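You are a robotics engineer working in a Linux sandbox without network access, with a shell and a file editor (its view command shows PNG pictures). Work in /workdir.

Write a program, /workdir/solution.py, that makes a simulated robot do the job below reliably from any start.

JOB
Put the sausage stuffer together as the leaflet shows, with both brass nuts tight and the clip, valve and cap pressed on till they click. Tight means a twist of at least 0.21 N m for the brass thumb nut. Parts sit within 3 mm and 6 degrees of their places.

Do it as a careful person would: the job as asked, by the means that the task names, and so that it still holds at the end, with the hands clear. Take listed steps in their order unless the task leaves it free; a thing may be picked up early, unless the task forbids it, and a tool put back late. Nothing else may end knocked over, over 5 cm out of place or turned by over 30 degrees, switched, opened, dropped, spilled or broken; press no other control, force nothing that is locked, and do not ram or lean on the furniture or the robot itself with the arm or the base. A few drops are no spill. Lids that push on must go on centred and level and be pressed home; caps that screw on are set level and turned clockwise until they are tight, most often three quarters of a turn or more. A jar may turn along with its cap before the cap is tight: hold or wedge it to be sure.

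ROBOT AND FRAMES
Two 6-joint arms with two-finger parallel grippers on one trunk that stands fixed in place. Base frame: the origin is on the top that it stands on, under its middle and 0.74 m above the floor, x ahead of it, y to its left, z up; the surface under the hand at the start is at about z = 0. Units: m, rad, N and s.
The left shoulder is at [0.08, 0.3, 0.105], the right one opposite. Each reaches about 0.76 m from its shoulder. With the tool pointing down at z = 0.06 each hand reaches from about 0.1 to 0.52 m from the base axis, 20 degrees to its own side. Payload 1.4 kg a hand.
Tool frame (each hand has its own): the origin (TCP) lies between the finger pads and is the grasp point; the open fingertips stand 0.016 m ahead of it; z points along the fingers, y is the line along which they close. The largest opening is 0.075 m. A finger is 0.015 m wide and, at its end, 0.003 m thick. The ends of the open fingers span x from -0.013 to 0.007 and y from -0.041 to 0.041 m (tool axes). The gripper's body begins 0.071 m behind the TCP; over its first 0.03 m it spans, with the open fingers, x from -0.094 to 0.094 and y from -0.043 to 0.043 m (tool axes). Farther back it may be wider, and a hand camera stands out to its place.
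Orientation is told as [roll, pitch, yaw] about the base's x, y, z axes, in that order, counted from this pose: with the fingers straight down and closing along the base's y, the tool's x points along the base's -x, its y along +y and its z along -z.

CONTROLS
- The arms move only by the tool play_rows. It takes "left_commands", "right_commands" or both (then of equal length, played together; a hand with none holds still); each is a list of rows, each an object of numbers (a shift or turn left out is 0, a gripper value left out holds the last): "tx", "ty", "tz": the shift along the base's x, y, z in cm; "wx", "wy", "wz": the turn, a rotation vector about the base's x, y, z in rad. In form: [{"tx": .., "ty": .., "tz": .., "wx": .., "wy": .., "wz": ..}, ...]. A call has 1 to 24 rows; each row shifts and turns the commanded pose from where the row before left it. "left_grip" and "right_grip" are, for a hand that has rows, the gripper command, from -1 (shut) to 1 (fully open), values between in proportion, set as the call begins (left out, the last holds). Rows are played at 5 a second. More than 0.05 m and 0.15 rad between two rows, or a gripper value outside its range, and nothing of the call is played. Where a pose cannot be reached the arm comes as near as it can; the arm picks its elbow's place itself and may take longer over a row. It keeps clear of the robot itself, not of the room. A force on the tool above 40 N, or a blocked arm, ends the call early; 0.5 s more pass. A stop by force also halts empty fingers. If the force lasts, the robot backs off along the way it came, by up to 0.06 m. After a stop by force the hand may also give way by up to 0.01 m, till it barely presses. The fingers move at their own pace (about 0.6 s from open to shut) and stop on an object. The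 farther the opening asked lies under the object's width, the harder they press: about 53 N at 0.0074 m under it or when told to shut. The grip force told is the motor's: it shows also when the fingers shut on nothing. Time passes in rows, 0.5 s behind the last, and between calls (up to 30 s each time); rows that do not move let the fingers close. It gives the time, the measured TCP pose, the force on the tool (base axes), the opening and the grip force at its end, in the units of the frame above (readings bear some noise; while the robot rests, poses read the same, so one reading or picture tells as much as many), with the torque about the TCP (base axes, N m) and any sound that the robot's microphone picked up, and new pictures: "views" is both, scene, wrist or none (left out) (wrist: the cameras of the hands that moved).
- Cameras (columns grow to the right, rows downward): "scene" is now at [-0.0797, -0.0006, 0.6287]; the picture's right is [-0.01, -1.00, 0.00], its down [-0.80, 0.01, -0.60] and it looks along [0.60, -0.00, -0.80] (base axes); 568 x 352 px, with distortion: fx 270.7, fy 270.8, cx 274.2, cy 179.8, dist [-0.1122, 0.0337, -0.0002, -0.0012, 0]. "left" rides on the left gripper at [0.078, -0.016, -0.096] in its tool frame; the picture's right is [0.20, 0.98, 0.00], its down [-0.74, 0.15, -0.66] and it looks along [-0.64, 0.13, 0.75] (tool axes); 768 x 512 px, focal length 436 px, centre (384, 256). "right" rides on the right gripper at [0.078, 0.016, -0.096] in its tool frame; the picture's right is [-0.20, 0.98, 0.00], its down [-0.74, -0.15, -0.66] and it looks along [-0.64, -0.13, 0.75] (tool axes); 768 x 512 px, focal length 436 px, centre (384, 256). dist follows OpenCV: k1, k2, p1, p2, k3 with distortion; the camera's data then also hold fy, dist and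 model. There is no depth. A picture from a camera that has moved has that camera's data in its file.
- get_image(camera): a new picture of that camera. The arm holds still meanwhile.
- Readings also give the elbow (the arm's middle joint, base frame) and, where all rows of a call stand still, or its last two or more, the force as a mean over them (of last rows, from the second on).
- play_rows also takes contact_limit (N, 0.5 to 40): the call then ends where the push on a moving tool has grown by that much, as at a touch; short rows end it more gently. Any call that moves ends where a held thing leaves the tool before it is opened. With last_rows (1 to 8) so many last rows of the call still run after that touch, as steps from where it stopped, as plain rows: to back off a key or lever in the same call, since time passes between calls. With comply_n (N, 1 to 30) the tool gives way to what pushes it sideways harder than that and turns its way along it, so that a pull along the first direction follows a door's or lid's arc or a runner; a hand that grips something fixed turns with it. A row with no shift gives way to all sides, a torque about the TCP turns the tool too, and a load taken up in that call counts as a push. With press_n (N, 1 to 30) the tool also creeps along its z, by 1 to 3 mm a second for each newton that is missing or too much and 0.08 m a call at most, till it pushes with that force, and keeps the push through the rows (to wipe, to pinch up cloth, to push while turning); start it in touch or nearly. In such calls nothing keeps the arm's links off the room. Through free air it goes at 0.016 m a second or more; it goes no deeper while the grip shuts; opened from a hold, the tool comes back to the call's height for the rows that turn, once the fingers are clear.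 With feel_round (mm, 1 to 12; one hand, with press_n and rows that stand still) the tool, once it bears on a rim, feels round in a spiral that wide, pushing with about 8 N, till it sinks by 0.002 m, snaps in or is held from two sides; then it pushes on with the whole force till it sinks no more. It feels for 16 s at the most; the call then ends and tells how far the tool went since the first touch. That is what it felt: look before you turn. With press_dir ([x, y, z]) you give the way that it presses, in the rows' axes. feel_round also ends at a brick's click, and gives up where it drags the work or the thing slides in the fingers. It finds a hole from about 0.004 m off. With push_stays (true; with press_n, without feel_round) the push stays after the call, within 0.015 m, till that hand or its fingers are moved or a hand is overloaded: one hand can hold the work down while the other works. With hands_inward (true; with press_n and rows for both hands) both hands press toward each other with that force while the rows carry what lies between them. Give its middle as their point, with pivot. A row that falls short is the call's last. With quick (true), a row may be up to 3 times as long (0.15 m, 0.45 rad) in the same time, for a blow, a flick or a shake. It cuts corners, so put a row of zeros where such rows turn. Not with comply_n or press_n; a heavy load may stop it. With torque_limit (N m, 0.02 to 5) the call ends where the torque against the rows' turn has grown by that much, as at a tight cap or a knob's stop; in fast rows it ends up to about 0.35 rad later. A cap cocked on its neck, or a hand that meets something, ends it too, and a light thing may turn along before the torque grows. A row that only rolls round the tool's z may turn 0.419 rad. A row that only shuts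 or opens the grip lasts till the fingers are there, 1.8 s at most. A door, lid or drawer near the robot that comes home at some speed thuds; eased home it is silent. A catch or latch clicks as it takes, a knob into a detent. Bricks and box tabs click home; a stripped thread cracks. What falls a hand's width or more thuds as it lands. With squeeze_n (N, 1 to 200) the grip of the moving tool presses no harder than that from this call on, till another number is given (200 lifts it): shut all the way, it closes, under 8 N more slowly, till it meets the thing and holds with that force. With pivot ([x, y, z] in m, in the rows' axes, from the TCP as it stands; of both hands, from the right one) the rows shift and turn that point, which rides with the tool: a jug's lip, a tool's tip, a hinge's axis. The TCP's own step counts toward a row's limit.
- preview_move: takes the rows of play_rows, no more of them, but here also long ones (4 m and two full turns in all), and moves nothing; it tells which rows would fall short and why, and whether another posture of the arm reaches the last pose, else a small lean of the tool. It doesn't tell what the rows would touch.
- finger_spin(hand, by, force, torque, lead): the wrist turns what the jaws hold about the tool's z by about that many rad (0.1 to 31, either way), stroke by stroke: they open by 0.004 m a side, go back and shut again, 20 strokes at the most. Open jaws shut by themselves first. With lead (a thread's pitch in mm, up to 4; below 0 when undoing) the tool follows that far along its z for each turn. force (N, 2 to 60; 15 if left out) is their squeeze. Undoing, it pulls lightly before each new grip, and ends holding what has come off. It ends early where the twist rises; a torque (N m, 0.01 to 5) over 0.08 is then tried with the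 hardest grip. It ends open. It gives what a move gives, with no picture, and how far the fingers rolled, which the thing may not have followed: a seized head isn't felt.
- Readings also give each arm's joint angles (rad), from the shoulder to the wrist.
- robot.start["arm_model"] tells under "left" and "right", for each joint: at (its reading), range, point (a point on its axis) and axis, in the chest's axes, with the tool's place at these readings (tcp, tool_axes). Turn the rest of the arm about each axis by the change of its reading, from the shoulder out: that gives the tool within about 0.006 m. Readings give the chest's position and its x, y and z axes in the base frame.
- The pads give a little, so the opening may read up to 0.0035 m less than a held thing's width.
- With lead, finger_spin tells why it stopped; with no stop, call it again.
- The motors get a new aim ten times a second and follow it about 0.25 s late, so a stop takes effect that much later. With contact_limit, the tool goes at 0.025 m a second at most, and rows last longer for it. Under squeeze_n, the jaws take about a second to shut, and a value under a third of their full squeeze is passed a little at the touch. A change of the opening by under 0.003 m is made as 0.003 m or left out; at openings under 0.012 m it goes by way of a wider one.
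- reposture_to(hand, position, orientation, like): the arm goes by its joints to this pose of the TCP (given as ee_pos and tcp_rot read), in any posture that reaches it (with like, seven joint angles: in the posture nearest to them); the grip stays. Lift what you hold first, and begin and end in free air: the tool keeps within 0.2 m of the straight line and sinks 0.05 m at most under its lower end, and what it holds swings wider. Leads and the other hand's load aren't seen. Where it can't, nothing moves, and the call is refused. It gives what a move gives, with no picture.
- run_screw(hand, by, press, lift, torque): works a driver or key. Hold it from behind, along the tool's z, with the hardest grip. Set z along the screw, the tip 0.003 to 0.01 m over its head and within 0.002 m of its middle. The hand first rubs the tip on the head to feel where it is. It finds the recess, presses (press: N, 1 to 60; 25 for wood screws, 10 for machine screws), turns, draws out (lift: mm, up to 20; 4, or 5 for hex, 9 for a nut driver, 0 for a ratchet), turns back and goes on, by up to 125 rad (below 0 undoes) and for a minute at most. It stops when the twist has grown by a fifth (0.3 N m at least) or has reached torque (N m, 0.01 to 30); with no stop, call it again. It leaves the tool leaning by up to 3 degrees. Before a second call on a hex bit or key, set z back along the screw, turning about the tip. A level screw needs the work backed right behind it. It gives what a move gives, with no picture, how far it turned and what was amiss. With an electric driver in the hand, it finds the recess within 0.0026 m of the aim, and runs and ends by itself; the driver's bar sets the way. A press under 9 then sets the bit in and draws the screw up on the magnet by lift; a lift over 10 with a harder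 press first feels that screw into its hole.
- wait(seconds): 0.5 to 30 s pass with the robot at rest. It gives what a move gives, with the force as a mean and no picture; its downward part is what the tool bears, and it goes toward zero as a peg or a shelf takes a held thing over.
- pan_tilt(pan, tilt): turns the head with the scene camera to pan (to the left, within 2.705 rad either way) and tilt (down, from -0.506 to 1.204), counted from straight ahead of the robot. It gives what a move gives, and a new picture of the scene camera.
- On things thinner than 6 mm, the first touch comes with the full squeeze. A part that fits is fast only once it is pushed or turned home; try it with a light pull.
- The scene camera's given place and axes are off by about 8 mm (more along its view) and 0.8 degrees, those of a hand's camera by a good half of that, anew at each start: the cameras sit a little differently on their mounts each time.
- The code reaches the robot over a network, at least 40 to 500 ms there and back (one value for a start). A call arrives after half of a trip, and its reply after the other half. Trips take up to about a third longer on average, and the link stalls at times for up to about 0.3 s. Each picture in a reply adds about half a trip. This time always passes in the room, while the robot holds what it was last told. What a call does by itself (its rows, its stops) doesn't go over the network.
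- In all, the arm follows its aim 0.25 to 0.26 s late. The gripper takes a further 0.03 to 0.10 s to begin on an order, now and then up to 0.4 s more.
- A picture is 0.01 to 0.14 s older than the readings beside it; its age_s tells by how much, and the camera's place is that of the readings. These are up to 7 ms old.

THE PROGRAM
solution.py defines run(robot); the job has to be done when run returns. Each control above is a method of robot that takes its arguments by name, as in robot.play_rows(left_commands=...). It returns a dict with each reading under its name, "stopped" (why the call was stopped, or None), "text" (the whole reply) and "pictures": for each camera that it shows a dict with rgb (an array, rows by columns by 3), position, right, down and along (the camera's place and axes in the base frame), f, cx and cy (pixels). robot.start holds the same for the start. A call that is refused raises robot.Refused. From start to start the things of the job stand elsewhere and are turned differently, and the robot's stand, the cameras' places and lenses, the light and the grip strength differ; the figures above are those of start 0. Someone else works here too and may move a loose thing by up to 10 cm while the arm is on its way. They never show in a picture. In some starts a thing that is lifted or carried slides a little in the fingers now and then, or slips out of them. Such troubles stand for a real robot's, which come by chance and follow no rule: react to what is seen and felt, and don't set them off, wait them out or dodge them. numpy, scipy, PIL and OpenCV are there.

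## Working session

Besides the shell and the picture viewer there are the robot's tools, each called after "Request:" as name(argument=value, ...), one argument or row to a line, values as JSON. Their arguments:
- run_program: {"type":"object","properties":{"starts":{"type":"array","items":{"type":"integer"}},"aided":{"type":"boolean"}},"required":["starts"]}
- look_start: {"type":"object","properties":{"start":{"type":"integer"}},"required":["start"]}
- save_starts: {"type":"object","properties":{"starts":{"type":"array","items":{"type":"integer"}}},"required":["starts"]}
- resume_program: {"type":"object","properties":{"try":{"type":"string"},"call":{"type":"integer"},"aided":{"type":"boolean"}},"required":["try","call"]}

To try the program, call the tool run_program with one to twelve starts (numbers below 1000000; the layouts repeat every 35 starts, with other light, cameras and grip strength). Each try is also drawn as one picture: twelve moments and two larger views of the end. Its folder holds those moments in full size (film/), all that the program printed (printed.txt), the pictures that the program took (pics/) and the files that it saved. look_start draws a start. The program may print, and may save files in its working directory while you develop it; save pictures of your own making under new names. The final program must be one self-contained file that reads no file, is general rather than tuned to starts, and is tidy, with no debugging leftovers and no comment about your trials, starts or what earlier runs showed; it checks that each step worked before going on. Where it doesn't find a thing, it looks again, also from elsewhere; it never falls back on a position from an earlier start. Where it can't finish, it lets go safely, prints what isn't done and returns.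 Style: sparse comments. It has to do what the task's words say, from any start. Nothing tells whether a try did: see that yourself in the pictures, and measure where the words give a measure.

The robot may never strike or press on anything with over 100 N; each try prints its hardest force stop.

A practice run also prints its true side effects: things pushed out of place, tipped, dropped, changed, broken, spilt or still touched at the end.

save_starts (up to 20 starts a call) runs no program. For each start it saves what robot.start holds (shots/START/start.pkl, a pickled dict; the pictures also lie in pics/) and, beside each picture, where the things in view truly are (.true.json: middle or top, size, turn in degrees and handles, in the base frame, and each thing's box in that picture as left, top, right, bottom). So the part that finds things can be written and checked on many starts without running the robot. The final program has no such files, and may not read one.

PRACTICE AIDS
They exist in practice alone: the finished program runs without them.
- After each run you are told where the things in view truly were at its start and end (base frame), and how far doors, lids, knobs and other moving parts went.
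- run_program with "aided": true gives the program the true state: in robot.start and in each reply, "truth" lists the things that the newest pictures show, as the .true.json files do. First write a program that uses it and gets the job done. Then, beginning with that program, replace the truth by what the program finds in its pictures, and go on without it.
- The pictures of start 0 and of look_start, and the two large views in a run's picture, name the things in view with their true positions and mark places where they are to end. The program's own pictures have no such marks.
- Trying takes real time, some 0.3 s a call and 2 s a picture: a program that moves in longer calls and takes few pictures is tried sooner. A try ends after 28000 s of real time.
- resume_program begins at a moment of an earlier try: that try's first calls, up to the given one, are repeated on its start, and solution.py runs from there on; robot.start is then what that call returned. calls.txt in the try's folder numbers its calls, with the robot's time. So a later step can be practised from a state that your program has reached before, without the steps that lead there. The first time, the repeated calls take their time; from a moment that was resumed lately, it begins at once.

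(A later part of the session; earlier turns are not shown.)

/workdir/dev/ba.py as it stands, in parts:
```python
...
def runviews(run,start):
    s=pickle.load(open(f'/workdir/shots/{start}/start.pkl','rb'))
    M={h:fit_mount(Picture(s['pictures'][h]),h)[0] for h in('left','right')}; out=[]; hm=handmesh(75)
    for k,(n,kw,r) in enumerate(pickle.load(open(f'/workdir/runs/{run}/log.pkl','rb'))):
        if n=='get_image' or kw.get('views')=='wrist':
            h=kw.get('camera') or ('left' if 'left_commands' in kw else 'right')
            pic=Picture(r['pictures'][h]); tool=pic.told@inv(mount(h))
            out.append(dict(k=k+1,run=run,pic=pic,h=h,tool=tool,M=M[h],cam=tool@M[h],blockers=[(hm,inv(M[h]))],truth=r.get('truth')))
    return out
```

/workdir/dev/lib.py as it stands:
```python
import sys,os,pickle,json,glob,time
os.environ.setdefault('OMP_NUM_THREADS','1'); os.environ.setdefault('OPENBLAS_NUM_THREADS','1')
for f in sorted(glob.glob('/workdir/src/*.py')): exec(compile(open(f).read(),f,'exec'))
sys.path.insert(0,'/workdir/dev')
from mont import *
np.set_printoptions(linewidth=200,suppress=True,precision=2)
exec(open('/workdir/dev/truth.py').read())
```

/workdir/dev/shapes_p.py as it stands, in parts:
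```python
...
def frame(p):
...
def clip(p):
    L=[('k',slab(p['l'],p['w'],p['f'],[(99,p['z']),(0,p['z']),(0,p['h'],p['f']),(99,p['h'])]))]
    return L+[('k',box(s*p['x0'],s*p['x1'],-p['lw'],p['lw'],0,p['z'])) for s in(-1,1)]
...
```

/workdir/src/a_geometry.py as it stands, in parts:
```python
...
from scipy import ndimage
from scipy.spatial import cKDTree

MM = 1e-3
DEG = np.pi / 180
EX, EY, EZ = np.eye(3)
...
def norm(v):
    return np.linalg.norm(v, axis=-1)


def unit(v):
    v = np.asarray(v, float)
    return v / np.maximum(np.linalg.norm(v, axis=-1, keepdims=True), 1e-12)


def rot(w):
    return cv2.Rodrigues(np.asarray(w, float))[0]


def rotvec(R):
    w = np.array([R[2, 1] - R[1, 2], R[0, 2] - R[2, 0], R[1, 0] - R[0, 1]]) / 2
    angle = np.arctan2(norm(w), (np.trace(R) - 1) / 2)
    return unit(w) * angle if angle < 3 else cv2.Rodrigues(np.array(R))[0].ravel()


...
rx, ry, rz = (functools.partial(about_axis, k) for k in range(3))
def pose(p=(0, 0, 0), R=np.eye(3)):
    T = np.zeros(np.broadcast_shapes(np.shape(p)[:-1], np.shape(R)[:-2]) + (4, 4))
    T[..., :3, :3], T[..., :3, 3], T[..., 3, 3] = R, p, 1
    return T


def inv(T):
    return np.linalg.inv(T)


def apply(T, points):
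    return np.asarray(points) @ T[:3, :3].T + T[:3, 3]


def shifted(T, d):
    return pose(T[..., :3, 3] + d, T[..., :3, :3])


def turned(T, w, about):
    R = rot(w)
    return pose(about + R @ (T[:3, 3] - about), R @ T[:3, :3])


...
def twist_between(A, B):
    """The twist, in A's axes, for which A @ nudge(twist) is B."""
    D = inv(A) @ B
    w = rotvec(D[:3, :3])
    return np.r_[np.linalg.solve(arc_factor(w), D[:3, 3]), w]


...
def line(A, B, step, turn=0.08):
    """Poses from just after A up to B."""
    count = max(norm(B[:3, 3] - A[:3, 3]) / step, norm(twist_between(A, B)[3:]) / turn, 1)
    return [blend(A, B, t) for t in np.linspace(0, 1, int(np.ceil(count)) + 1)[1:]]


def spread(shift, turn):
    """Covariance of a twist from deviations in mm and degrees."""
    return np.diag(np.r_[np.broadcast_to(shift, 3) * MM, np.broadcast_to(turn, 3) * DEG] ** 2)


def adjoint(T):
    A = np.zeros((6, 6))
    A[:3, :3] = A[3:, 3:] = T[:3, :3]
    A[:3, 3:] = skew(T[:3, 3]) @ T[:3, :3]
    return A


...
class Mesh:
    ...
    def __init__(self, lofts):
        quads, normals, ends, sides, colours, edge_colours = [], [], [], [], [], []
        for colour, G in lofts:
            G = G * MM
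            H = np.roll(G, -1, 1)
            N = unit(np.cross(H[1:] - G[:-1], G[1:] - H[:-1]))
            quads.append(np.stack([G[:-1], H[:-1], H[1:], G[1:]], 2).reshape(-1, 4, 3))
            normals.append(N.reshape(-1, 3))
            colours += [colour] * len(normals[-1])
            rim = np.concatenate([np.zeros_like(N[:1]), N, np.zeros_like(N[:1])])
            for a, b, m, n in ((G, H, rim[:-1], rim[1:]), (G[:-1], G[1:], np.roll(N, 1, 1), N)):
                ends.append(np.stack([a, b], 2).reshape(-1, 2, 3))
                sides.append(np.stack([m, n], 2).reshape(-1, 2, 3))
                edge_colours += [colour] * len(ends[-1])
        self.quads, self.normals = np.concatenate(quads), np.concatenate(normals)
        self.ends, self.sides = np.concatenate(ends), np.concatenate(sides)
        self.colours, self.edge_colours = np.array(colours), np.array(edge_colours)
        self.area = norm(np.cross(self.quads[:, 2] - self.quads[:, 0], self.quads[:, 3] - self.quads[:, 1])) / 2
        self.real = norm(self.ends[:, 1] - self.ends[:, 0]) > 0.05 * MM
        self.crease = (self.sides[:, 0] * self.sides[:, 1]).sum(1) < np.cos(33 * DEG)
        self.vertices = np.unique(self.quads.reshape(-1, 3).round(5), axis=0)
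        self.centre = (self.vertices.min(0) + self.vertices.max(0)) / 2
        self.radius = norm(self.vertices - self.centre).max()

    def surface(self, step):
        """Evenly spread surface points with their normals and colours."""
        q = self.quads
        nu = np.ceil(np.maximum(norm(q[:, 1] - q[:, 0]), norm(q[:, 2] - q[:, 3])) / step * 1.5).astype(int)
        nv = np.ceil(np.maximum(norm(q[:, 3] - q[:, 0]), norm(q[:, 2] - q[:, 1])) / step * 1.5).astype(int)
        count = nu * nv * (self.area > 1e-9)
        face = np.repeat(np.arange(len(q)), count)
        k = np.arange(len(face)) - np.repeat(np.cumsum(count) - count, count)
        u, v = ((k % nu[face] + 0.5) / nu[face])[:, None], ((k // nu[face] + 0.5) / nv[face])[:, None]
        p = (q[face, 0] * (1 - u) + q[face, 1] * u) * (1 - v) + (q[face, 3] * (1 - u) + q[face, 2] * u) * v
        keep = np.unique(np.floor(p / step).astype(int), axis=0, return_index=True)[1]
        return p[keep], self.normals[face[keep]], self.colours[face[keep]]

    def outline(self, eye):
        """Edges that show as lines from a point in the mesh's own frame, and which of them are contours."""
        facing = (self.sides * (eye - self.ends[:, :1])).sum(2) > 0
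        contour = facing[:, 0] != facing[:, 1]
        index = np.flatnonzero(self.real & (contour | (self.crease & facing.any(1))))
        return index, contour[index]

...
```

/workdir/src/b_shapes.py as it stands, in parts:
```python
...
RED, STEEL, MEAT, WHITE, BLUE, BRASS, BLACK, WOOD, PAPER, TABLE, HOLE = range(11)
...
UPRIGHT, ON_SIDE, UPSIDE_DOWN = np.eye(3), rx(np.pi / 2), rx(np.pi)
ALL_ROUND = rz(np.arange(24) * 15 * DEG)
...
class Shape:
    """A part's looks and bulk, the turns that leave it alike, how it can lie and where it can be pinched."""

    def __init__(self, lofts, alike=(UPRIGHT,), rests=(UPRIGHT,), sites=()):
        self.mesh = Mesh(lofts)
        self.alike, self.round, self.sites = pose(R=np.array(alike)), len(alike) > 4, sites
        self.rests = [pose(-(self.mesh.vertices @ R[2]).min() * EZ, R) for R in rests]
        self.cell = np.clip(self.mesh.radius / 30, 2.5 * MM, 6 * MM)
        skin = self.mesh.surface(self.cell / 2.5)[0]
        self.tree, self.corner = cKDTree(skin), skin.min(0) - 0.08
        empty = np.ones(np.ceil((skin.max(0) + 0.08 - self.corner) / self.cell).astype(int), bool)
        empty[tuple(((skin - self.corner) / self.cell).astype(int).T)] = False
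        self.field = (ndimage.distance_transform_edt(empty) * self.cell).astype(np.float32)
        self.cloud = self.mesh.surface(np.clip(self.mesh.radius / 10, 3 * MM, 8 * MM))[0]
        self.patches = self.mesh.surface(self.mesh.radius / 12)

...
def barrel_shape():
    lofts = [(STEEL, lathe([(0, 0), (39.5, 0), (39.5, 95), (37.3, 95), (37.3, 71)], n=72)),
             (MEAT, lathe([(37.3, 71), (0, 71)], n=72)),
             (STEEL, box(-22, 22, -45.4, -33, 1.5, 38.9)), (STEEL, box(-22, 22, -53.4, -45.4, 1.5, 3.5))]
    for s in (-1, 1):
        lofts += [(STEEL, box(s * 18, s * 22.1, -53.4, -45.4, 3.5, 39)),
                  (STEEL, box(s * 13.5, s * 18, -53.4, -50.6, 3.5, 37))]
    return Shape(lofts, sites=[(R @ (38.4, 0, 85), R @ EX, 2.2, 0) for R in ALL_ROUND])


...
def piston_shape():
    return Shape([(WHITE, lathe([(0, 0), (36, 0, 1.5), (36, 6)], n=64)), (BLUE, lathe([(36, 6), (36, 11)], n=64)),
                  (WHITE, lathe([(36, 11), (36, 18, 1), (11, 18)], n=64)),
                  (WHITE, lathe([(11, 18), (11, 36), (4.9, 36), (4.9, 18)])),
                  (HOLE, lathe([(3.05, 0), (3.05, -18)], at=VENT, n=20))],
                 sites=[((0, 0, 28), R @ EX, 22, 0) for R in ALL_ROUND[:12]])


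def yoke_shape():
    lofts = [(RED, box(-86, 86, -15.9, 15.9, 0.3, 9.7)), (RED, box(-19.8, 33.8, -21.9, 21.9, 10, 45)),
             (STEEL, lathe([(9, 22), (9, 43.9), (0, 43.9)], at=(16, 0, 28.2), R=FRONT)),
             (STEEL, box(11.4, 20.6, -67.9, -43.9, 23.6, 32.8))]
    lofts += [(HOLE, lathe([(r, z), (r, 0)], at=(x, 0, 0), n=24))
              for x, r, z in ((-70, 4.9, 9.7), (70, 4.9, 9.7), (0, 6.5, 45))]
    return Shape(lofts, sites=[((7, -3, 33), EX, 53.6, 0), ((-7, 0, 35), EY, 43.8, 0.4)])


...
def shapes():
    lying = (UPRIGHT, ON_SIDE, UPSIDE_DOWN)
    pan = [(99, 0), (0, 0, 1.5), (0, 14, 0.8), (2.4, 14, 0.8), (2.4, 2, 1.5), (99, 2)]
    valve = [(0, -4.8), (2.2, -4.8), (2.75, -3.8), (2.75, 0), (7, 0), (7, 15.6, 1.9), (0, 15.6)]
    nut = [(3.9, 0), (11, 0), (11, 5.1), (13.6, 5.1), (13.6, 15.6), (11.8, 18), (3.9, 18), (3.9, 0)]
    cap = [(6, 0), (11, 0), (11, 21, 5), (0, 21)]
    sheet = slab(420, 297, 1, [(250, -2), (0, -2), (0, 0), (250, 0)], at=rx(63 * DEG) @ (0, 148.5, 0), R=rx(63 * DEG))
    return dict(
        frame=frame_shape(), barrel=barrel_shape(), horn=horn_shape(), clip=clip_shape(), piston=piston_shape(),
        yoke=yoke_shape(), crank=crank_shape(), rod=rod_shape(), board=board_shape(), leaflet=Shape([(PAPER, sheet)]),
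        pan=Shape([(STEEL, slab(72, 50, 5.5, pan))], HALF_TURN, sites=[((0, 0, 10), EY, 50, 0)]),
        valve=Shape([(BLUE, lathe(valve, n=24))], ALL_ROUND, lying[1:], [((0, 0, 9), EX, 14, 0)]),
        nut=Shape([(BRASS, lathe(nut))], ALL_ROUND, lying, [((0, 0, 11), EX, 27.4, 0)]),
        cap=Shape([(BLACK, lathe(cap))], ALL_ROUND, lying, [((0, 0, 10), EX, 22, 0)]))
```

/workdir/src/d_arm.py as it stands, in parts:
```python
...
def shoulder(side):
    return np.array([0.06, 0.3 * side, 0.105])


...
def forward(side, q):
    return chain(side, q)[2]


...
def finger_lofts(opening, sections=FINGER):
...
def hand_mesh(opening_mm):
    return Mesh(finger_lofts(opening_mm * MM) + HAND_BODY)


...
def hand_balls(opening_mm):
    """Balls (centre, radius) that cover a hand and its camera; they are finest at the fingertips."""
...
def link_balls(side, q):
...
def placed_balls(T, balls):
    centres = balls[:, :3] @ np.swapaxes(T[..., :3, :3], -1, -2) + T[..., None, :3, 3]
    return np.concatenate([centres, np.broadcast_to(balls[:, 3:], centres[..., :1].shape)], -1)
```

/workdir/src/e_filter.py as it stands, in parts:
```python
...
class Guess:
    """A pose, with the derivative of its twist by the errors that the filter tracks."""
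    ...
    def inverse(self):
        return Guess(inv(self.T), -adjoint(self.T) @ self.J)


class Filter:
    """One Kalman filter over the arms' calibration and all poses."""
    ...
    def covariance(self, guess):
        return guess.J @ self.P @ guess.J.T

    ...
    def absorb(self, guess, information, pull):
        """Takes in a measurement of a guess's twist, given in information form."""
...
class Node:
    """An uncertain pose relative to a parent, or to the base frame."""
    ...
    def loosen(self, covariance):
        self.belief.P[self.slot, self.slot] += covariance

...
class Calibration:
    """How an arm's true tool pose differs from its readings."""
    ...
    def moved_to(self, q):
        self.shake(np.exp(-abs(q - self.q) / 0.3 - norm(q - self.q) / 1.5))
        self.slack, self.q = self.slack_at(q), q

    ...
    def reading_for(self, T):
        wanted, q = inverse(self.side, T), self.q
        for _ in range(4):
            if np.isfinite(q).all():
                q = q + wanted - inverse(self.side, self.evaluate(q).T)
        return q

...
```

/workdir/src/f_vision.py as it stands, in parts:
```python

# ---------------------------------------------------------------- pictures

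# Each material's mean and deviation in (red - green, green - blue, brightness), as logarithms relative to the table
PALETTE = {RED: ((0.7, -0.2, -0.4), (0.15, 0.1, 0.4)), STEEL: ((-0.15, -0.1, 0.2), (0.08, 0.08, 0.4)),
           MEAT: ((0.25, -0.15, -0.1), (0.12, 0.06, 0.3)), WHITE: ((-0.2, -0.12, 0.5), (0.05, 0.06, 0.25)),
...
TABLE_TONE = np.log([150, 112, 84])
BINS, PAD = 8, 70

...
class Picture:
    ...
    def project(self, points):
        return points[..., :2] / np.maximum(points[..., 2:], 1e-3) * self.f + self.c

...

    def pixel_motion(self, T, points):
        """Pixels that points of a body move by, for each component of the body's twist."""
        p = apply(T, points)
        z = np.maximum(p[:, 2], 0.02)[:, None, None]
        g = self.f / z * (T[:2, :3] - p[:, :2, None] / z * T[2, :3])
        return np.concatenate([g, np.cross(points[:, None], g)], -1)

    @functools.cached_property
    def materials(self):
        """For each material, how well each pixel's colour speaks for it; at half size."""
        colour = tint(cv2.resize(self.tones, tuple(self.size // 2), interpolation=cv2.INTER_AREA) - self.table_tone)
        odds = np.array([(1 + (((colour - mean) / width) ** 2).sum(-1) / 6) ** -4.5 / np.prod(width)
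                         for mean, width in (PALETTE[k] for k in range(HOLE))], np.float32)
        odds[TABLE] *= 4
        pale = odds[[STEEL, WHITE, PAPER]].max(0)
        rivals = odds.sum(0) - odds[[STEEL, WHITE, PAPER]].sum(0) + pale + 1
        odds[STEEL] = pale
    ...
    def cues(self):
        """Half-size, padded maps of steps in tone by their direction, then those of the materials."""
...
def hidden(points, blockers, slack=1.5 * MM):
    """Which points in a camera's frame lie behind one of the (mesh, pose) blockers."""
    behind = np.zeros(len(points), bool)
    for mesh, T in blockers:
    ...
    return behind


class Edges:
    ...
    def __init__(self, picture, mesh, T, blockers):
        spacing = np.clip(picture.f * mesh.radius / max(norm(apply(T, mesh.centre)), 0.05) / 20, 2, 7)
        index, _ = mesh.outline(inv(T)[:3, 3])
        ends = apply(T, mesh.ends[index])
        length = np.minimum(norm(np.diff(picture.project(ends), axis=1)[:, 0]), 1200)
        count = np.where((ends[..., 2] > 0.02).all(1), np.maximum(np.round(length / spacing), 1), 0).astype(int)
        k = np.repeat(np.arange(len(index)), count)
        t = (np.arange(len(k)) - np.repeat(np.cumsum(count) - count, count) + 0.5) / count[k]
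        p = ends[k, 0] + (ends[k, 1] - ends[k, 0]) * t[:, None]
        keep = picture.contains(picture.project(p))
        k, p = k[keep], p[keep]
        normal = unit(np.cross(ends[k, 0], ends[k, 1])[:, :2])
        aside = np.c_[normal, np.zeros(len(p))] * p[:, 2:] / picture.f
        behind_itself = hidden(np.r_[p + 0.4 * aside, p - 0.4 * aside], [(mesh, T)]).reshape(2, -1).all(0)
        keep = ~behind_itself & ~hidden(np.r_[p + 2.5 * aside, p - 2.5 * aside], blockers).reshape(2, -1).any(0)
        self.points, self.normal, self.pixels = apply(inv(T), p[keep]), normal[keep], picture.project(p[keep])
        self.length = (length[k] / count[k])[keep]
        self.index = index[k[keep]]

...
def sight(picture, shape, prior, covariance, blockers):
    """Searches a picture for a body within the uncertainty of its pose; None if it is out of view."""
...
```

View /tmp/m.png

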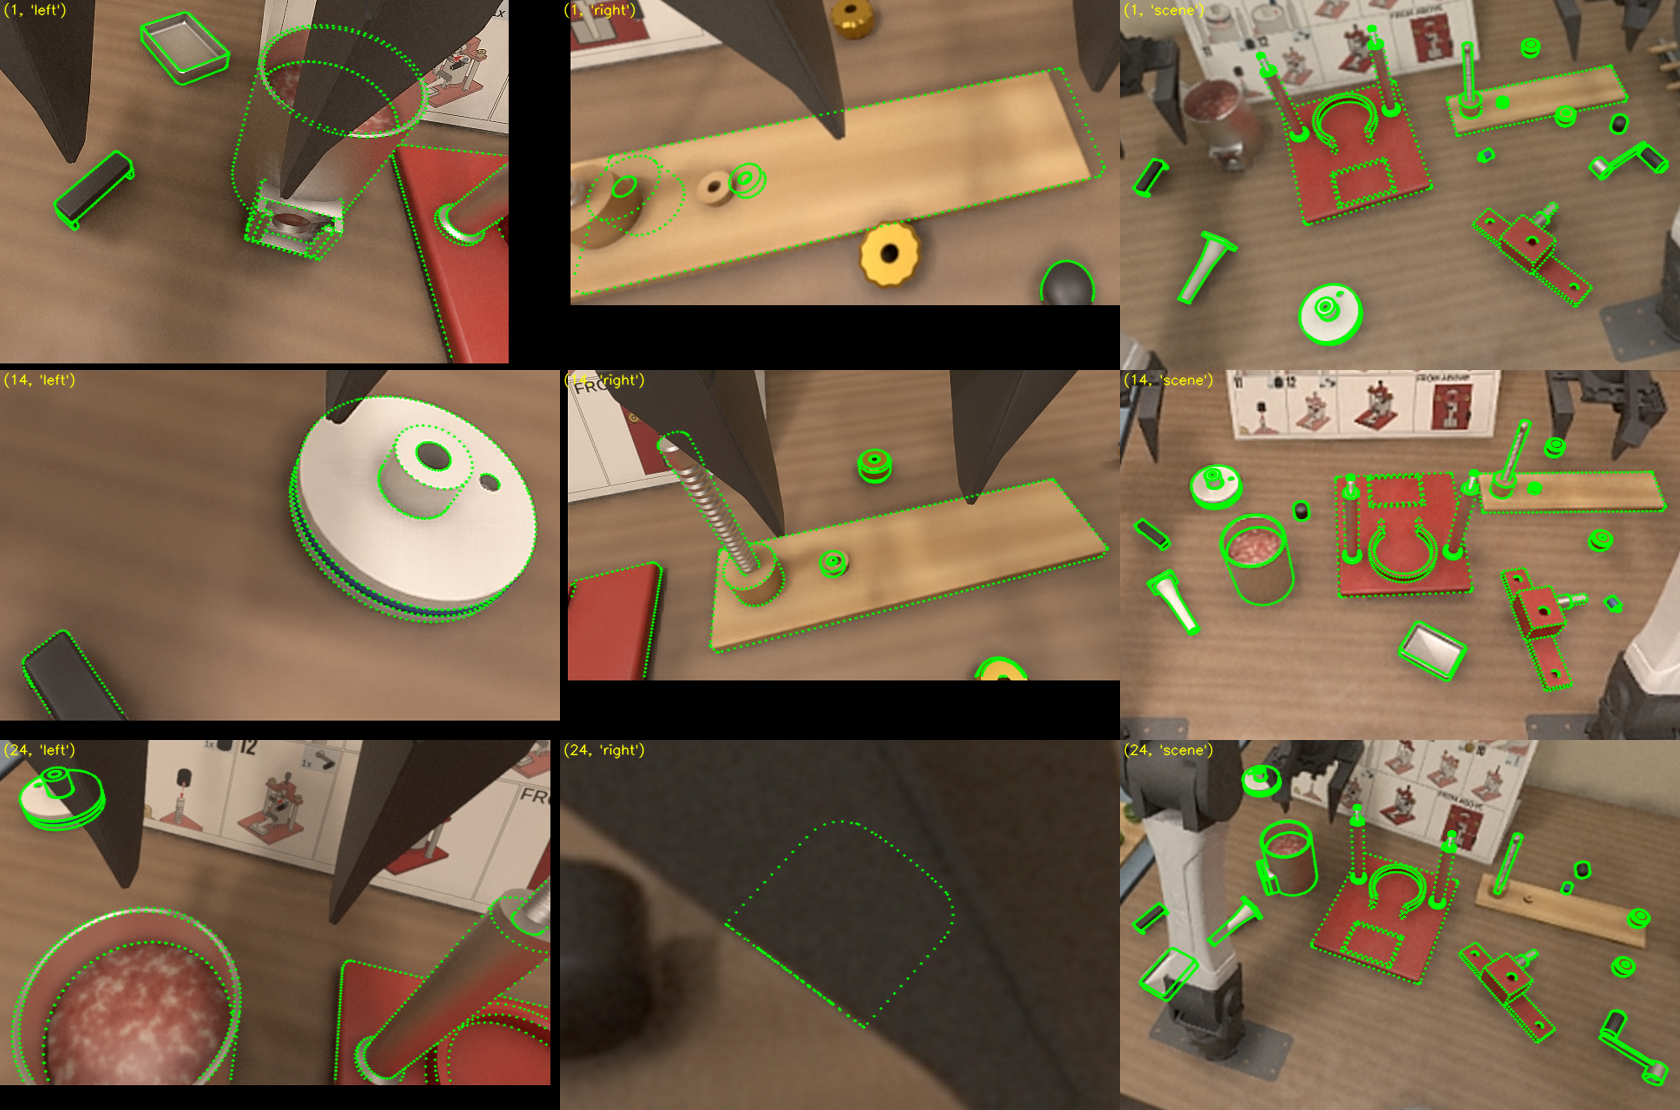

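```bash
cd /workdir; python3 - <<'E'
s=open('src/a_geometry.py').read()
s=s.replace("keep = np.unique(np.floor(p / step).astype(int), axis=0, return_index=True)[1]",
"cells = np.c_[np.floor(p / step), np.round(0.7 * self.normals[face])].astype(int)\n        keep = np.unique(cells, axis=0, return_index=True)[1]")
s=s.replace('''from a point in the mesh's own frame, and which of them are contours."""''','''from a point in the mesh's own frame."""''')
s=s.replace('''        index = np.flatnonzero(self.real & (contour | (self.crease & facing.any(1))))
        return index, contour[index]''','''        return np.flatnonzero(self.real & (contour | (self.crease & facing.any(1))))''')
s=s.replace('''colours, edge_colours = [], [], [], [], [], []''','''colours = [], [], [], [], []''').replace("                edge_colours += [colour] * len(ends[-1])\n","").replace("self.colours, self.edge_colours = np.array(colours), np.array(edge_colours)","self.colours = np.array(colours)")
open('src/a_geometry.py','w').write(s)
s=open('src/f_vision.py').read()
a=s.index('PALETTE = '); b=s.index('BINS, PAD')
s=s[:a]+'''PALETTE = {RED: ((0.7, -0.11, -0.15), (0.12, 0.05, 0.3)), STEEL: ((-0.14, -0.14, 0.2), (0.05, 0.05, 0.4)),
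           MEAT: ((0.24, -0.12, 0), (0.11, 0.04, 0.33)), WHITE: ((-0.18, -0.165, 0.58), (0.035, 0.04, 0.3)),
           BLUE: ((-0.42, -0.55, -0.12), (0.18, 0.15, 0.3)), BRASS: ((0.11, 0.75, -0.3), (0.09, 0.22, 0.42)),
           BLACK: ((-0.11, -0.13, -0.75), (0.07, 0.08, 0.28)), WOOD: ((0.02, 0.13, 0.38), (0.04, 0.06, 0.22)),
           PAPER: ((-0.17, -0.15, 0.4), (0.04, 0.045, 0.3)), TABLE: ((0.01, 0.01, -0.1), (0.04, 0.045, 0.27))}
TABLE_TONE = np.log([113, 87, 64])
'''+s[b:]
s=s.replace("index, _ = mesh.outline(","index = mesh.outline(")
s=s.replace('''    @functools.cached_property
    def materials(self):''','''    def silhouette(self, mesh, T):
        mask = np.zeros(self.size[::-1] // 2, np.uint8)
        corners = apply(T, mesh.quads)
        corners = corners[(corners[..., 2] > 0.01).all(1)]
        for quad in np.round(self.project(corners) / 2 - 0.25).astype(np.int32):
            cv2.fillConvexPoly(mask, quad, 1)
        return cv2.dilate(mask, np.ones((3, 3))) > 0

    def blank(self, mask):
        """Stops the colours under a half-size mask from speaking for anything."""
        self.cues[BINS:, PAD:-PAD, PAD:-PAD][:, mask] = 0.1

    @functools.cached_property
    def materials(self):''')
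open('src/f_vision.py','w').write(s)
s=open('src/b_shapes.py').read()
s=s.replace('''rests=(UPRIGHT,), sites=()):''','''rests=(UPRIGHT,), sites=(), lean=180):''').replace('''        self.alike, self.round, self.sites = pose(R=np.array(alike)), len(alike) > 4, sites
''','''        self.alike, self.round, self.sites, self.lean = pose(R=np.array(alike)), len(alike) > 4, sites, lean
''')
s=s.replace("2.2, 0) for R in ALL_ROUND])","2.2, 0) for R in ALL_ROUND], lean=40)").replace("22, 0) for R in ALL_ROUND[:12]])","22, 0) for R in ALL_ROUND[:12]], lean=50)").replace("EY, 43.8, 0.4)])","EY, 43.8, 0.4)], lean=50)").replace("EY, 50, 0)]),","EY, 50, 0)], lean=50),")
open('src/b_shapes.py','w').write(s)
E
cat > src/g_motion.py <<'E'


# ---------------------------------------------------------------- moving an arm

TOOL_DOWN = np.diag([-1.0, 1, -1])
FRICTION = np.array([1.0, 2.0, 2.8, 8.5, 5.5, 6.0]) * 1e-3


class Trouble(Exception):
    pass


class Arm:
    """Drives one soft arm so that its true tool, as calibrated, follows poses in the base frame."""

    def __init__(self, world, name, start):
        self.world, self.name, self.side = world, name, 1 if name == 'left' else -1
        self.calibration = Calibration(world.belief, self.side, inverse(self.side, self.told_pose(start)))
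        self.read(start)
        mount = inv(self.told_pose(start)) @ Picture(start['pictures'][name]).told
        self.camera = Node(world.belief, mount, spread(4.5, 0.3), self.calibration)
        self.aim, self.bias, self.held, self.opening, self.table_tone = self.q, np.zeros(6), None, FULL_OPENING, None

    def told_pose(self, reply):
        roll, pitch, yaw = reply[self.name + '_tcp_rot']
        return pose(reply[self.name + '_ee_pos'], rz(yaw) @ ry(pitch) @ rx(roll) @ TOOL_DOWN)

    def read(self, reply):
        q = inverse(self.side, self.told_pose(reply))
        self.q = q if np.isfinite(q).all() else np.delete(reply[self.name + '_joint angles'], 2)
        self.calibration.moved_to(self.q)
        self.width = reply[self.name + '_width']
        self.force, self.torque = (np.array(reply[f'{self.name}_ft_{key}']) for key in ('force', 'torque'))

    @property
    def T(self):
        return self.calibration.T

    @property
    def angles(self):
        return inverse(self.side, self.T)

    @property
    def gap_mm(self):
        return round(self.width / MM)

    def play(self, aims, **options):
        """Sends joint aims as rows; gives the reason if the robot stopped early."""
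        poses = [forward(self.side, self.aim)]
        for q in aims:
            poses += line(poses[-1], forward(self.side, q), 0.048, 0.145)
        rows = [dict(zip(('tx', 'ty', 'tz', 'wx', 'wy', 'wz'),
                         np.r_[100 * (B[:3, 3] - A[:3, 3]), rotvec(B[:3, :3] @ A[:3, :3].T)].round(5).tolist()))
                for A, B in zip(poses, poses[1:])]
        for k in range(0, len(rows), 24):
            reply = self.world.call('play_rows', **{self.name + '_commands': rows[k:k + 24]}, **options)
            if reply['stopped']:
                self.aim = self.q + self.bias
                return reply['stopped']
        self.aim = aims[-1]
        return None

    def follow(self, poses, **options):
        """Moves through free air, leading each joint by its friction and learning its lasting error."""
        aims, start, last = [], self.q, self.q
        lead = np.clip(self.aim - self.q - self.bias, -1.3 * FRICTION, 1.3 * FRICTION)
        for T in poses:
            q = self.calibration.reading_for(T)
            if not np.isfinite(q).all():
                raise Trouble('a pose is out of reach')
            lead = lead + (FRICTION * np.sign(q - last) - lead) * np.minimum(abs(q - last) / (0.4 * FRICTION), 1)
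            aims.append(np.clip(q + self.bias + lead, LOW + 0.005, HIGH - 0.005))
            last = q
        stopped = self.play(aims, **options)
        if not stopped:
            lag = self.aim - self.q
            self.bias += 0.7 * (lag - lead - self.bias) * (abs(self.q - start) > 3 * FRICTION)
            self.bias = np.clip(self.bias, lag - 1.3 * FRICTION, lag + 1.3 * FRICTION)
        return stopped

    def glide(self, goal, step=0.012, **options):
        return self.follow(line(self.T, goal, step), **options)

    def miss(self, goal, point):
        return apply(goal, point) - apply(self.T, point)

    def settle(self, goal, point=np.zeros(3), within=0.7 * MM, tries=4):
        for _ in range(tries):
            if norm(self.miss(goal, point)) < within and norm(twist_between(self.T, goal)[3:]) < 0.8 * DEG:
                break
            self.glide(goal)

    def push(self, shift, turn=np.zeros(3), about=np.zeros(3), **options):
        """Shifts and turns the aim alone, as is needed in touch."""
        target = inverse(self.side, shifted(turned(self.T, turn, about), shift))
        if not np.isfinite(target).all():
            raise Trouble('a pose is out of reach')
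        return self.play([self.aim + target - self.angles], **options)

    def relax(self):
        """Takes the aim back to where the arm is, so that it no longer presses."""
        self.play([self.q + self.bias])

    def grip(self, opening, squeeze=200):
        self.opening = opening
        self.play([self.aim], squeeze_n=squeeze, **{self.name + '_grip': 2 * opening / FULL_OPENING - 1})
E
cat > src/h_world.py <<'E'


# ---------------------------------------------------------------- the scene

KINDS = ('frame', 'leaflet', 'board', 'barrel', 'yoke', 'piston', 'crank', 'pan', 'horn', 'clip', 'rod', 'cap',
         'nut', 'nut', 'valve')
LEAST_SUPPORT = dict(rod=0.3, barrel=0.38, pan=0.38, crank=0.38, nut=0.38, leaflet=0.35)
FAR = 0.06


class Body(Node):
    def __init__(self, belief, kind):
        super().__init__(belief, np.eye(4), spread(1, 1))
        self.kind, self.shape, self.known, self.fitted = kind, shapes()[kind], False, False

    @property
    def middle(self):
        return apply(self.T, self.shape.mesh.centre)

    def upright_spread(self, shift, turn):
        """A twist covariance from deviations along and about the base's axes, at the body's middle."""
        A = adjoint(inv(self.T) @ pose(self.middle))
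        return A @ spread(shift, turn) @ A.T

    def set_down(self, T, shift, turn):
        self.put(Guess(T), 0)
        self.loosen(self.upright_spread(shift, turn))
        self.known = True


class World:
    def __init__(self, robot):
        self.robot, self.belief, self.heard = robot, Filter(), []
        self.arms = [Arm(self, name, robot.start) for name in ('left', 'right')]
        self.head = Node(self.belief, np.eye(4), spread(8, 0.8))
        self.bodies = [Body(self.belief, kind) for kind in KINDS]

    def __getitem__(self, kind):
        return self.bodies[KINDS.index(kind)]

    def other(self, arm):
        return self.arms[arm is self.arms[0]]

    def call(self, control, **arguments):
        try:
            reply = getattr(self.robot, control)(**arguments)
        except self.robot.Refused as refusal:
            raise Trouble(f'{control} was refused: {refusal}')
        for arm in self.arms:
            arm.read(reply)
        self.heard += [text for text in reply['text'].lower().splitlines() if 'sound' in text or 'heard' in text]
        return reply

    def blockers(self, camera, but=None):
        """The meshes that may hide things from a camera, posed in its frame."""
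        items = [(hand_mesh(arm.gap_mm), arm.T) for arm in self.arms]
        items += [(body.shape.mesh, body.T) for body in self.bodies if body.known and body is not but]
        view = inv(camera)
        return [(mesh, view @ T) for mesh, T in items]

    def find_mount(self, arm, data):
        """Finds where a hand's camera sits, from the fingers that it shows."""
        picture = Picture(data)
        arm.table_tone = picture.table_tone
        fingers = Shape(finger_lofts(arm.width, np.r_[[0.7 * FINGER[0] + 0.3 * FINGER[1]], FINGER[1:]]))
        guess = arm.camera.guess().inverse() @ arm.calibration.guess()
        seen = sight(picture, fingers, guess.T, self.belief.covariance(guess), [])
        if seen and seen.support > 0.3:
            self.belief.absorb(guess, seen.information, seen.pull)

    def picture(self, arm):
        picture = Picture(self.call('get_image', camera=arm.name)['pictures'][arm.name], arm.table_tone)
        if not arm.held:
            picture.blank(picture.silhouette(hand_mesh(arm.gap_mm), inv(arm.camera.local)))
        return picture

    def measure(self, picture, camera, body, slack=0, least_length=40):
        """Fits a body in a picture and takes the result in. None if out of view, else whether it was there."""
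        guess = camera.guess().inverse() @ body.guess()
        seen = sight(picture, body.shape, guess.T, self.belief.covariance(guess) + slack, self.blockers(camera.T, body))
        if seen is None or 0 < seen.length < least_length:
            return None
        if seen.support < LEAST_SUPPORT.get(body.kind, 0.42) or seen.colour < 0.2 or seen.surprise > 28:
            return False
        body.loosen(slack)
        self.belief.absorb(guess, seen.information, seen.pull)
        return True

    def look(self, arm, *focus):
        """Takes a picture, updates all that it shows and gives the bodies that were found."""
        picture, found = self.picture(arm), set()
        for held in (a.held for a in self.arms if a.held):
            held.loosen(spread(0.2, 0.25))
        for body in self.bodies:
            if not body.known:
                continue
            there = self.measure(picture, arm.camera, body, least_length=40 if body in focus else 120)
            if there is False and body in focus:
                there = self.measure(picture, arm.camera, body, self.slack(body))
            if there:
                found.add(body)
        self.latest = picture, arm.camera
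        return found

    def slack(self, body):
        """How far a body may have shifted unnoticed."""
        if body.parent is None:
            return body.upright_spread((6, 6, 0.3), (0.5, 0.5, 6))
        return body.upright_spread(3, 8 if isinstance(body.parent, Calibration) else 4)

    def clearance(self, arm, tools, opening, load=None, ignore=(), floor=0.0):
        """The least gap that an arm, its hand and its load leave at each tool pose, up to FAR."""
        balls = hand_balls(round(opening / MM))
        if load is not None:
            balls = np.r_[balls, np.c_[load, np.full(len(load), 1.5 * MM)]]
        hand = placed_balls(tools, balls)
        links = link_balls(arm.side, np.nan_to_num(inverse(arm.side, tools)))
        balls = np.concatenate([hand, links[:, 2:]], 1)
        centres, radii = balls[..., :3], balls[..., 3]
        gap = np.minimum((centres[..., 2] - radii).min(1) - floor, FAR)
        gap = np.minimum(gap, (norm(centres[..., :2] - (-0.05, 0)) - radii).min(1) - 0.07)
        own = hand[..., :3] - shoulder(arm.side)
        own[..., 2] = np.maximum(own[..., 2] - 0.03, 0)
        gap = np.minimum(gap, (norm(own) - hand[..., 3]).min(1) - 0.065)
        other = self.other(arm)
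        for theirs in (link_balls(other.side, other.angles), placed_balls(other.T, hand_balls(other.gap_mm))):
            near = (abs(centres - theirs[:, :3].mean(0)) < np.ptp(theirs[:, :3], axis=0) + 0.12).all(-1)
            d, k = cKDTree(theirs[:, :3]).query(centres[near], distance_upper_bound=0.14)
            np.minimum.at(gap, np.nonzero(near)[0], d - radii[near] - np.r_[theirs[:, 3], 0][k] - 0.015)
        for body in self.bodies:
            if body.known and body not in ignore and body.parent is not arm.calibration:
                near = norm(centres - body.middle) - radii < body.shape.mesh.radius + 0.03
                d = body.shape.distance(apply(inv(body.T), centres[near])) - radii[near]
                np.minimum.at(gap, np.nonzero(near)[0], d - (0.004 if body.kind == 'leaflet' else 0))
        return gap
E
cat > src/j_plan.py <<'E'


# ---------------------------------------------------------------- planning paths, views and grasps

JOINT_WEIGHT = np.array([1.0, 1.0, 0.8, 0.5, 0.45, 0.3])
CRUISING_GAP, CRUISING_FLOOR = 0.014, 0.035
APPROACH, NEAR = 0.075, 0.028


def backed(T, distance):
    return T @ pose(-distance * EZ)


def plan_path(world, arm, goal):
    """Tool poses along straight joint moves that keep clear of everything; a lazy roadmap finds the corners."""
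    load = apply(arm.held.local, arm.held.shape.cloud) if arm.held else None
    ends = np.array([arm.angles, inverse(arm.side, goal)])
    if not np.isfinite(ends).all():
        raise Trouble('a pose is out of reach')

    def gaps(tools):
        gap = world.clearance(arm, tools, arm.width, load, floor=CRUISING_FLOOR)
        if arm.held and arm.held.kind == 'barrel':
            gap[(tools @ arm.held.local)[:, 2, 2] < np.cos(28 * DEG)] = -1
        return gap

    def between(a, b, step):
        return forward(arm.side, np.linspace(a, b, int(abs((b - a) * JOINT_WEIGHT).max() / step) + 2)[1:])

    def free(tools):
        leeway = end_gaps - 1.5 * MM + 0.2 * norm(tools[:, None, :3, 3] - end_poses[:, :3, 3])
        return gaps(tools) >= np.minimum(leeway.min(1), CRUISING_GAP)

    end_poses = forward(arm.side, ends)
    end_gaps, nodes, rng = gaps(end_poses), ends, np.random.default_rng(0)
    checked = {}
    for count in (0, 40, 120, 240):
        share = np.clip(rng.uniform(-0.4, 1.4, (count, 1)), 0, 1)
        extra = ends[0] + share * (ends[1] - ends[0]) + rng.uniform(0, 1, (count, 1)) * (
            rng.normal(0, 0.2, (count, 6)) / JOINT_WEIGHT ** 0.6 + (0, -0.3, -0.15, 0, 0, 0))
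        extra = extra[arm.calibration.room(extra) > 0.04]
        nodes = np.r_[nodes, extra[free(forward(arm.side, extra))]] if len(extra) else nodes
        lengths = norm((nodes[:, None] - nodes) * JOINT_WEIGHT) + 0.05
        for (i, j), passable in checked.items():
            lengths[i, j] = lengths[j, i] = lengths[i, j] * passable
        for _ in range(60):
            before = csgraph.dijkstra(lengths, indices=1, return_predecessors=True)[1]
            route = [0]
            while before[route[-1]] >= 0:
                route.append(before[route[-1]])
            if len(route) == 1:
                break
            for i, j in zip(route, route[1:]):
                if (i, j) not in checked:
                    checked[i, j] = free(between(nodes[i], nodes[j], 0.02)).all()
                if not checked[i, j]:
                    lengths[i, j] = lengths[j, i] = 0
                    break
            else:
                legs = [between(nodes[i], nodes[j], 0.035 if arm.held else 0.05) for i, j in zip(route, route[1:])]
                return [T for leg in legs for T in (*leg, leg[-1])][:-1]
    raise Trouble('there is no free path')


def reach_cost(arm, tools):
    """A cost for being near a joint's limit at any of the poses along the last but two axis."""
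    room = arm.calibration.room(inverse(arm.side, tools)).min(-1)
    return np.where(room > 0.045, np.maximum(1 - room / 0.25, 0) ** 2 * 2.5, np.inf)


def gap_cost(gap, least=1.6 * MM):
    return np.where(gap > least, np.maximum(1 - gap / (7 * MM), 0) ** 2 * 2.5, np.inf)


def plan_view(world, arm, marks, distance, unlike=(), subject=None):
    """A tool pose whose camera shows the marks, from a direction unlike the given ones."""
    middle = marks.mean(0)
    heading = np.arctan2(*(middle - shoulder(arm.side))[1::-1])
    grid = np.array(list(itertools.product(
        np.arange(-100, 101, 25), np.arange(-20, 81, 16), (-35, 0, 35), (-0.35, 0, 0.35), (1, 1.3))))
    R = rz(heading) @ rx(grid[:, 2] * DEG) @ ry(-grid[:, 1] * DEG) @ rz(grid[:, 0] * DEG) @ TOOL_DOWN
    rays = unit(np.c_[grid[:, 3], np.full(len(grid), -0.27), np.ones(len(grid))]) @ arm.camera.local[:3, :3].T
    sights = np.einsum('nij,nj->ni', R, rays)
    tools = pose(middle - sights * distance * grid[:, 4:] - R @ arm.camera.local[:3, 3], R)
    cost = reach_cost(arm, tools[:, None]) + 0.3 * norm((inverse(arm.side, tools) - arm.angles) * JOINT_WEIGHT)
    cost += 1.5 * (grid[:, 4] - 1) + abs(grid[:, 3]) + 2 * (sights[:, 2] + 0.72) ** 2
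    for direction in unlike:
        cost += 2.5 * (sights @ unit(direction)) ** 2
    order = np.argsort(cost)[:np.isfinite(cost).sum()]
    best, best_cost = None, np.inf
    for batch in np.split(order, range(60, len(order), 60)):
        if not len(batch) or cost[batch[0]] > best_cost:
            break
        for k in batch[world.clearance(arm, tools[batch], arm.width, floor=CRUISING_FLOOR) > 0.018]:
            if cost[k] < best_cost:
                camera = tools[k] @ arm.camera.local
                blockers = world.blockers(camera, subject)
                blockers[world.arms.index(arm)] = hand_mesh(arm.gap_mm), inv(arm.camera.local)
                p = apply(inv(camera), marks)
                lost = hidden(p, blockers, 4 * MM) | (abs(p[:, :2]) > p[:, 2:] * (0.82, 0.54)).any(1)
                if lost.mean() < 0.8 and cost[k] + 5 * lost.mean() < best_cost:
                    best, best_cost = tools[k], cost[k] + 5 * lost.mean()
    return best


class Grasps:
    """All the tool poses, in a part's frame, that pinch it at one of its sites."""

    def __init__(self, shape):
        poses, details = [], []
        leans = np.arange(-170, 181, 10)
        for (centre, axis, width, cost), flip, lean, depth in itertools.product(
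                shape.sites, (1, -1), leans[abs(leans) <= shape.lean], (9, 5, 0)):
            y = flip * np.asarray(axis)
            z = rot(y * lean * DEG) @ -EZ
            x = np.cross(y, z)
            poses.append(pose((np.asarray(centre) - depth * z + 2 * x) * MM, np.c_[x, y, z]))
            details.append((width * MM, cost + (lean / 50) ** 2 + (depth / 9) ** 2 * 0.6, *np.multiply(centre, MM)))
        poses, details = np.array(poses), np.array(details)
        keep = np.ones(len(poses), bool)
        for width in set(details[:, 0]):
            k = np.flatnonzero(details[:, 0] == width)
            for distance in (0, 0.012, 0.03):
                balls = placed_balls(backed(poses[k], distance), hand_balls(round(self.opening(width) / MM)))
                keep[k] &= (shape.distance(balls[..., :3]) - balls[..., 3]).min(1) > 2.2 * MM
        self.poses, self.widths, self.costs, self.centres = poses[keep], *details[keep, :2].T, details[keep, 2:]

    @staticmethod
    def opening(width):
        return min(width + 0.014, FULL_OPENING)


@functools.lru_cache()
def grasps_of(shape):
    return Grasps(shape)


def hold_costs(world, arm, body, parts, holds, widths, up, rise, picking):
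    """The cost of each hold with the part at each pose, for taking it from there or for leaving it there."""
    tools = parts[:, None] @ holds
    raised = [shifted(tools, up * rise * t) for t in (0.5, 1)]
    backs = [backed(tools, d) for d in ((0.012, 0.035, APPROACH) if picking else (0.012, 0.04))]
    cost = reach_cost(arm, np.stack([tools, raised[-1], backs[-1]], 2))
    cost += 0.5 * (1 + tools[..., 2, 2]) + np.where(tools[..., 2, 2] > -0.15, np.inf, 0)
    for width in set(widths):
        opening = Grasps.opening(width) if picking else width + 0.005
        gap = np.full(cost.shape, FAR)
        for poses, jaws in [(tools, opening), *((T, opening) for T in backs), *((T, width) for T in raised)]:
            k = np.nonzero(np.isfinite(cost) & (widths == width) & (gap > 1.6 * MM))
            for part in np.array_split(np.arange(len(k[0])), len(k[0]) // 400 + 1):
                at = k[0][part], k[1][part]
                if len(part):
                    gap[at] = np.minimum(gap[at], world.clearance(arm, poses[at], jaws, ignore=(body,)))
        cost += gap_cost(gap)
    return cost
E
sed -i 's/^from scipy.spatial import cKDTree/from scipy.sparse import csgraph\nfrom scipy.spatial import cKDTree/' src/a_geometry.py
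```

```text
(no output)
```

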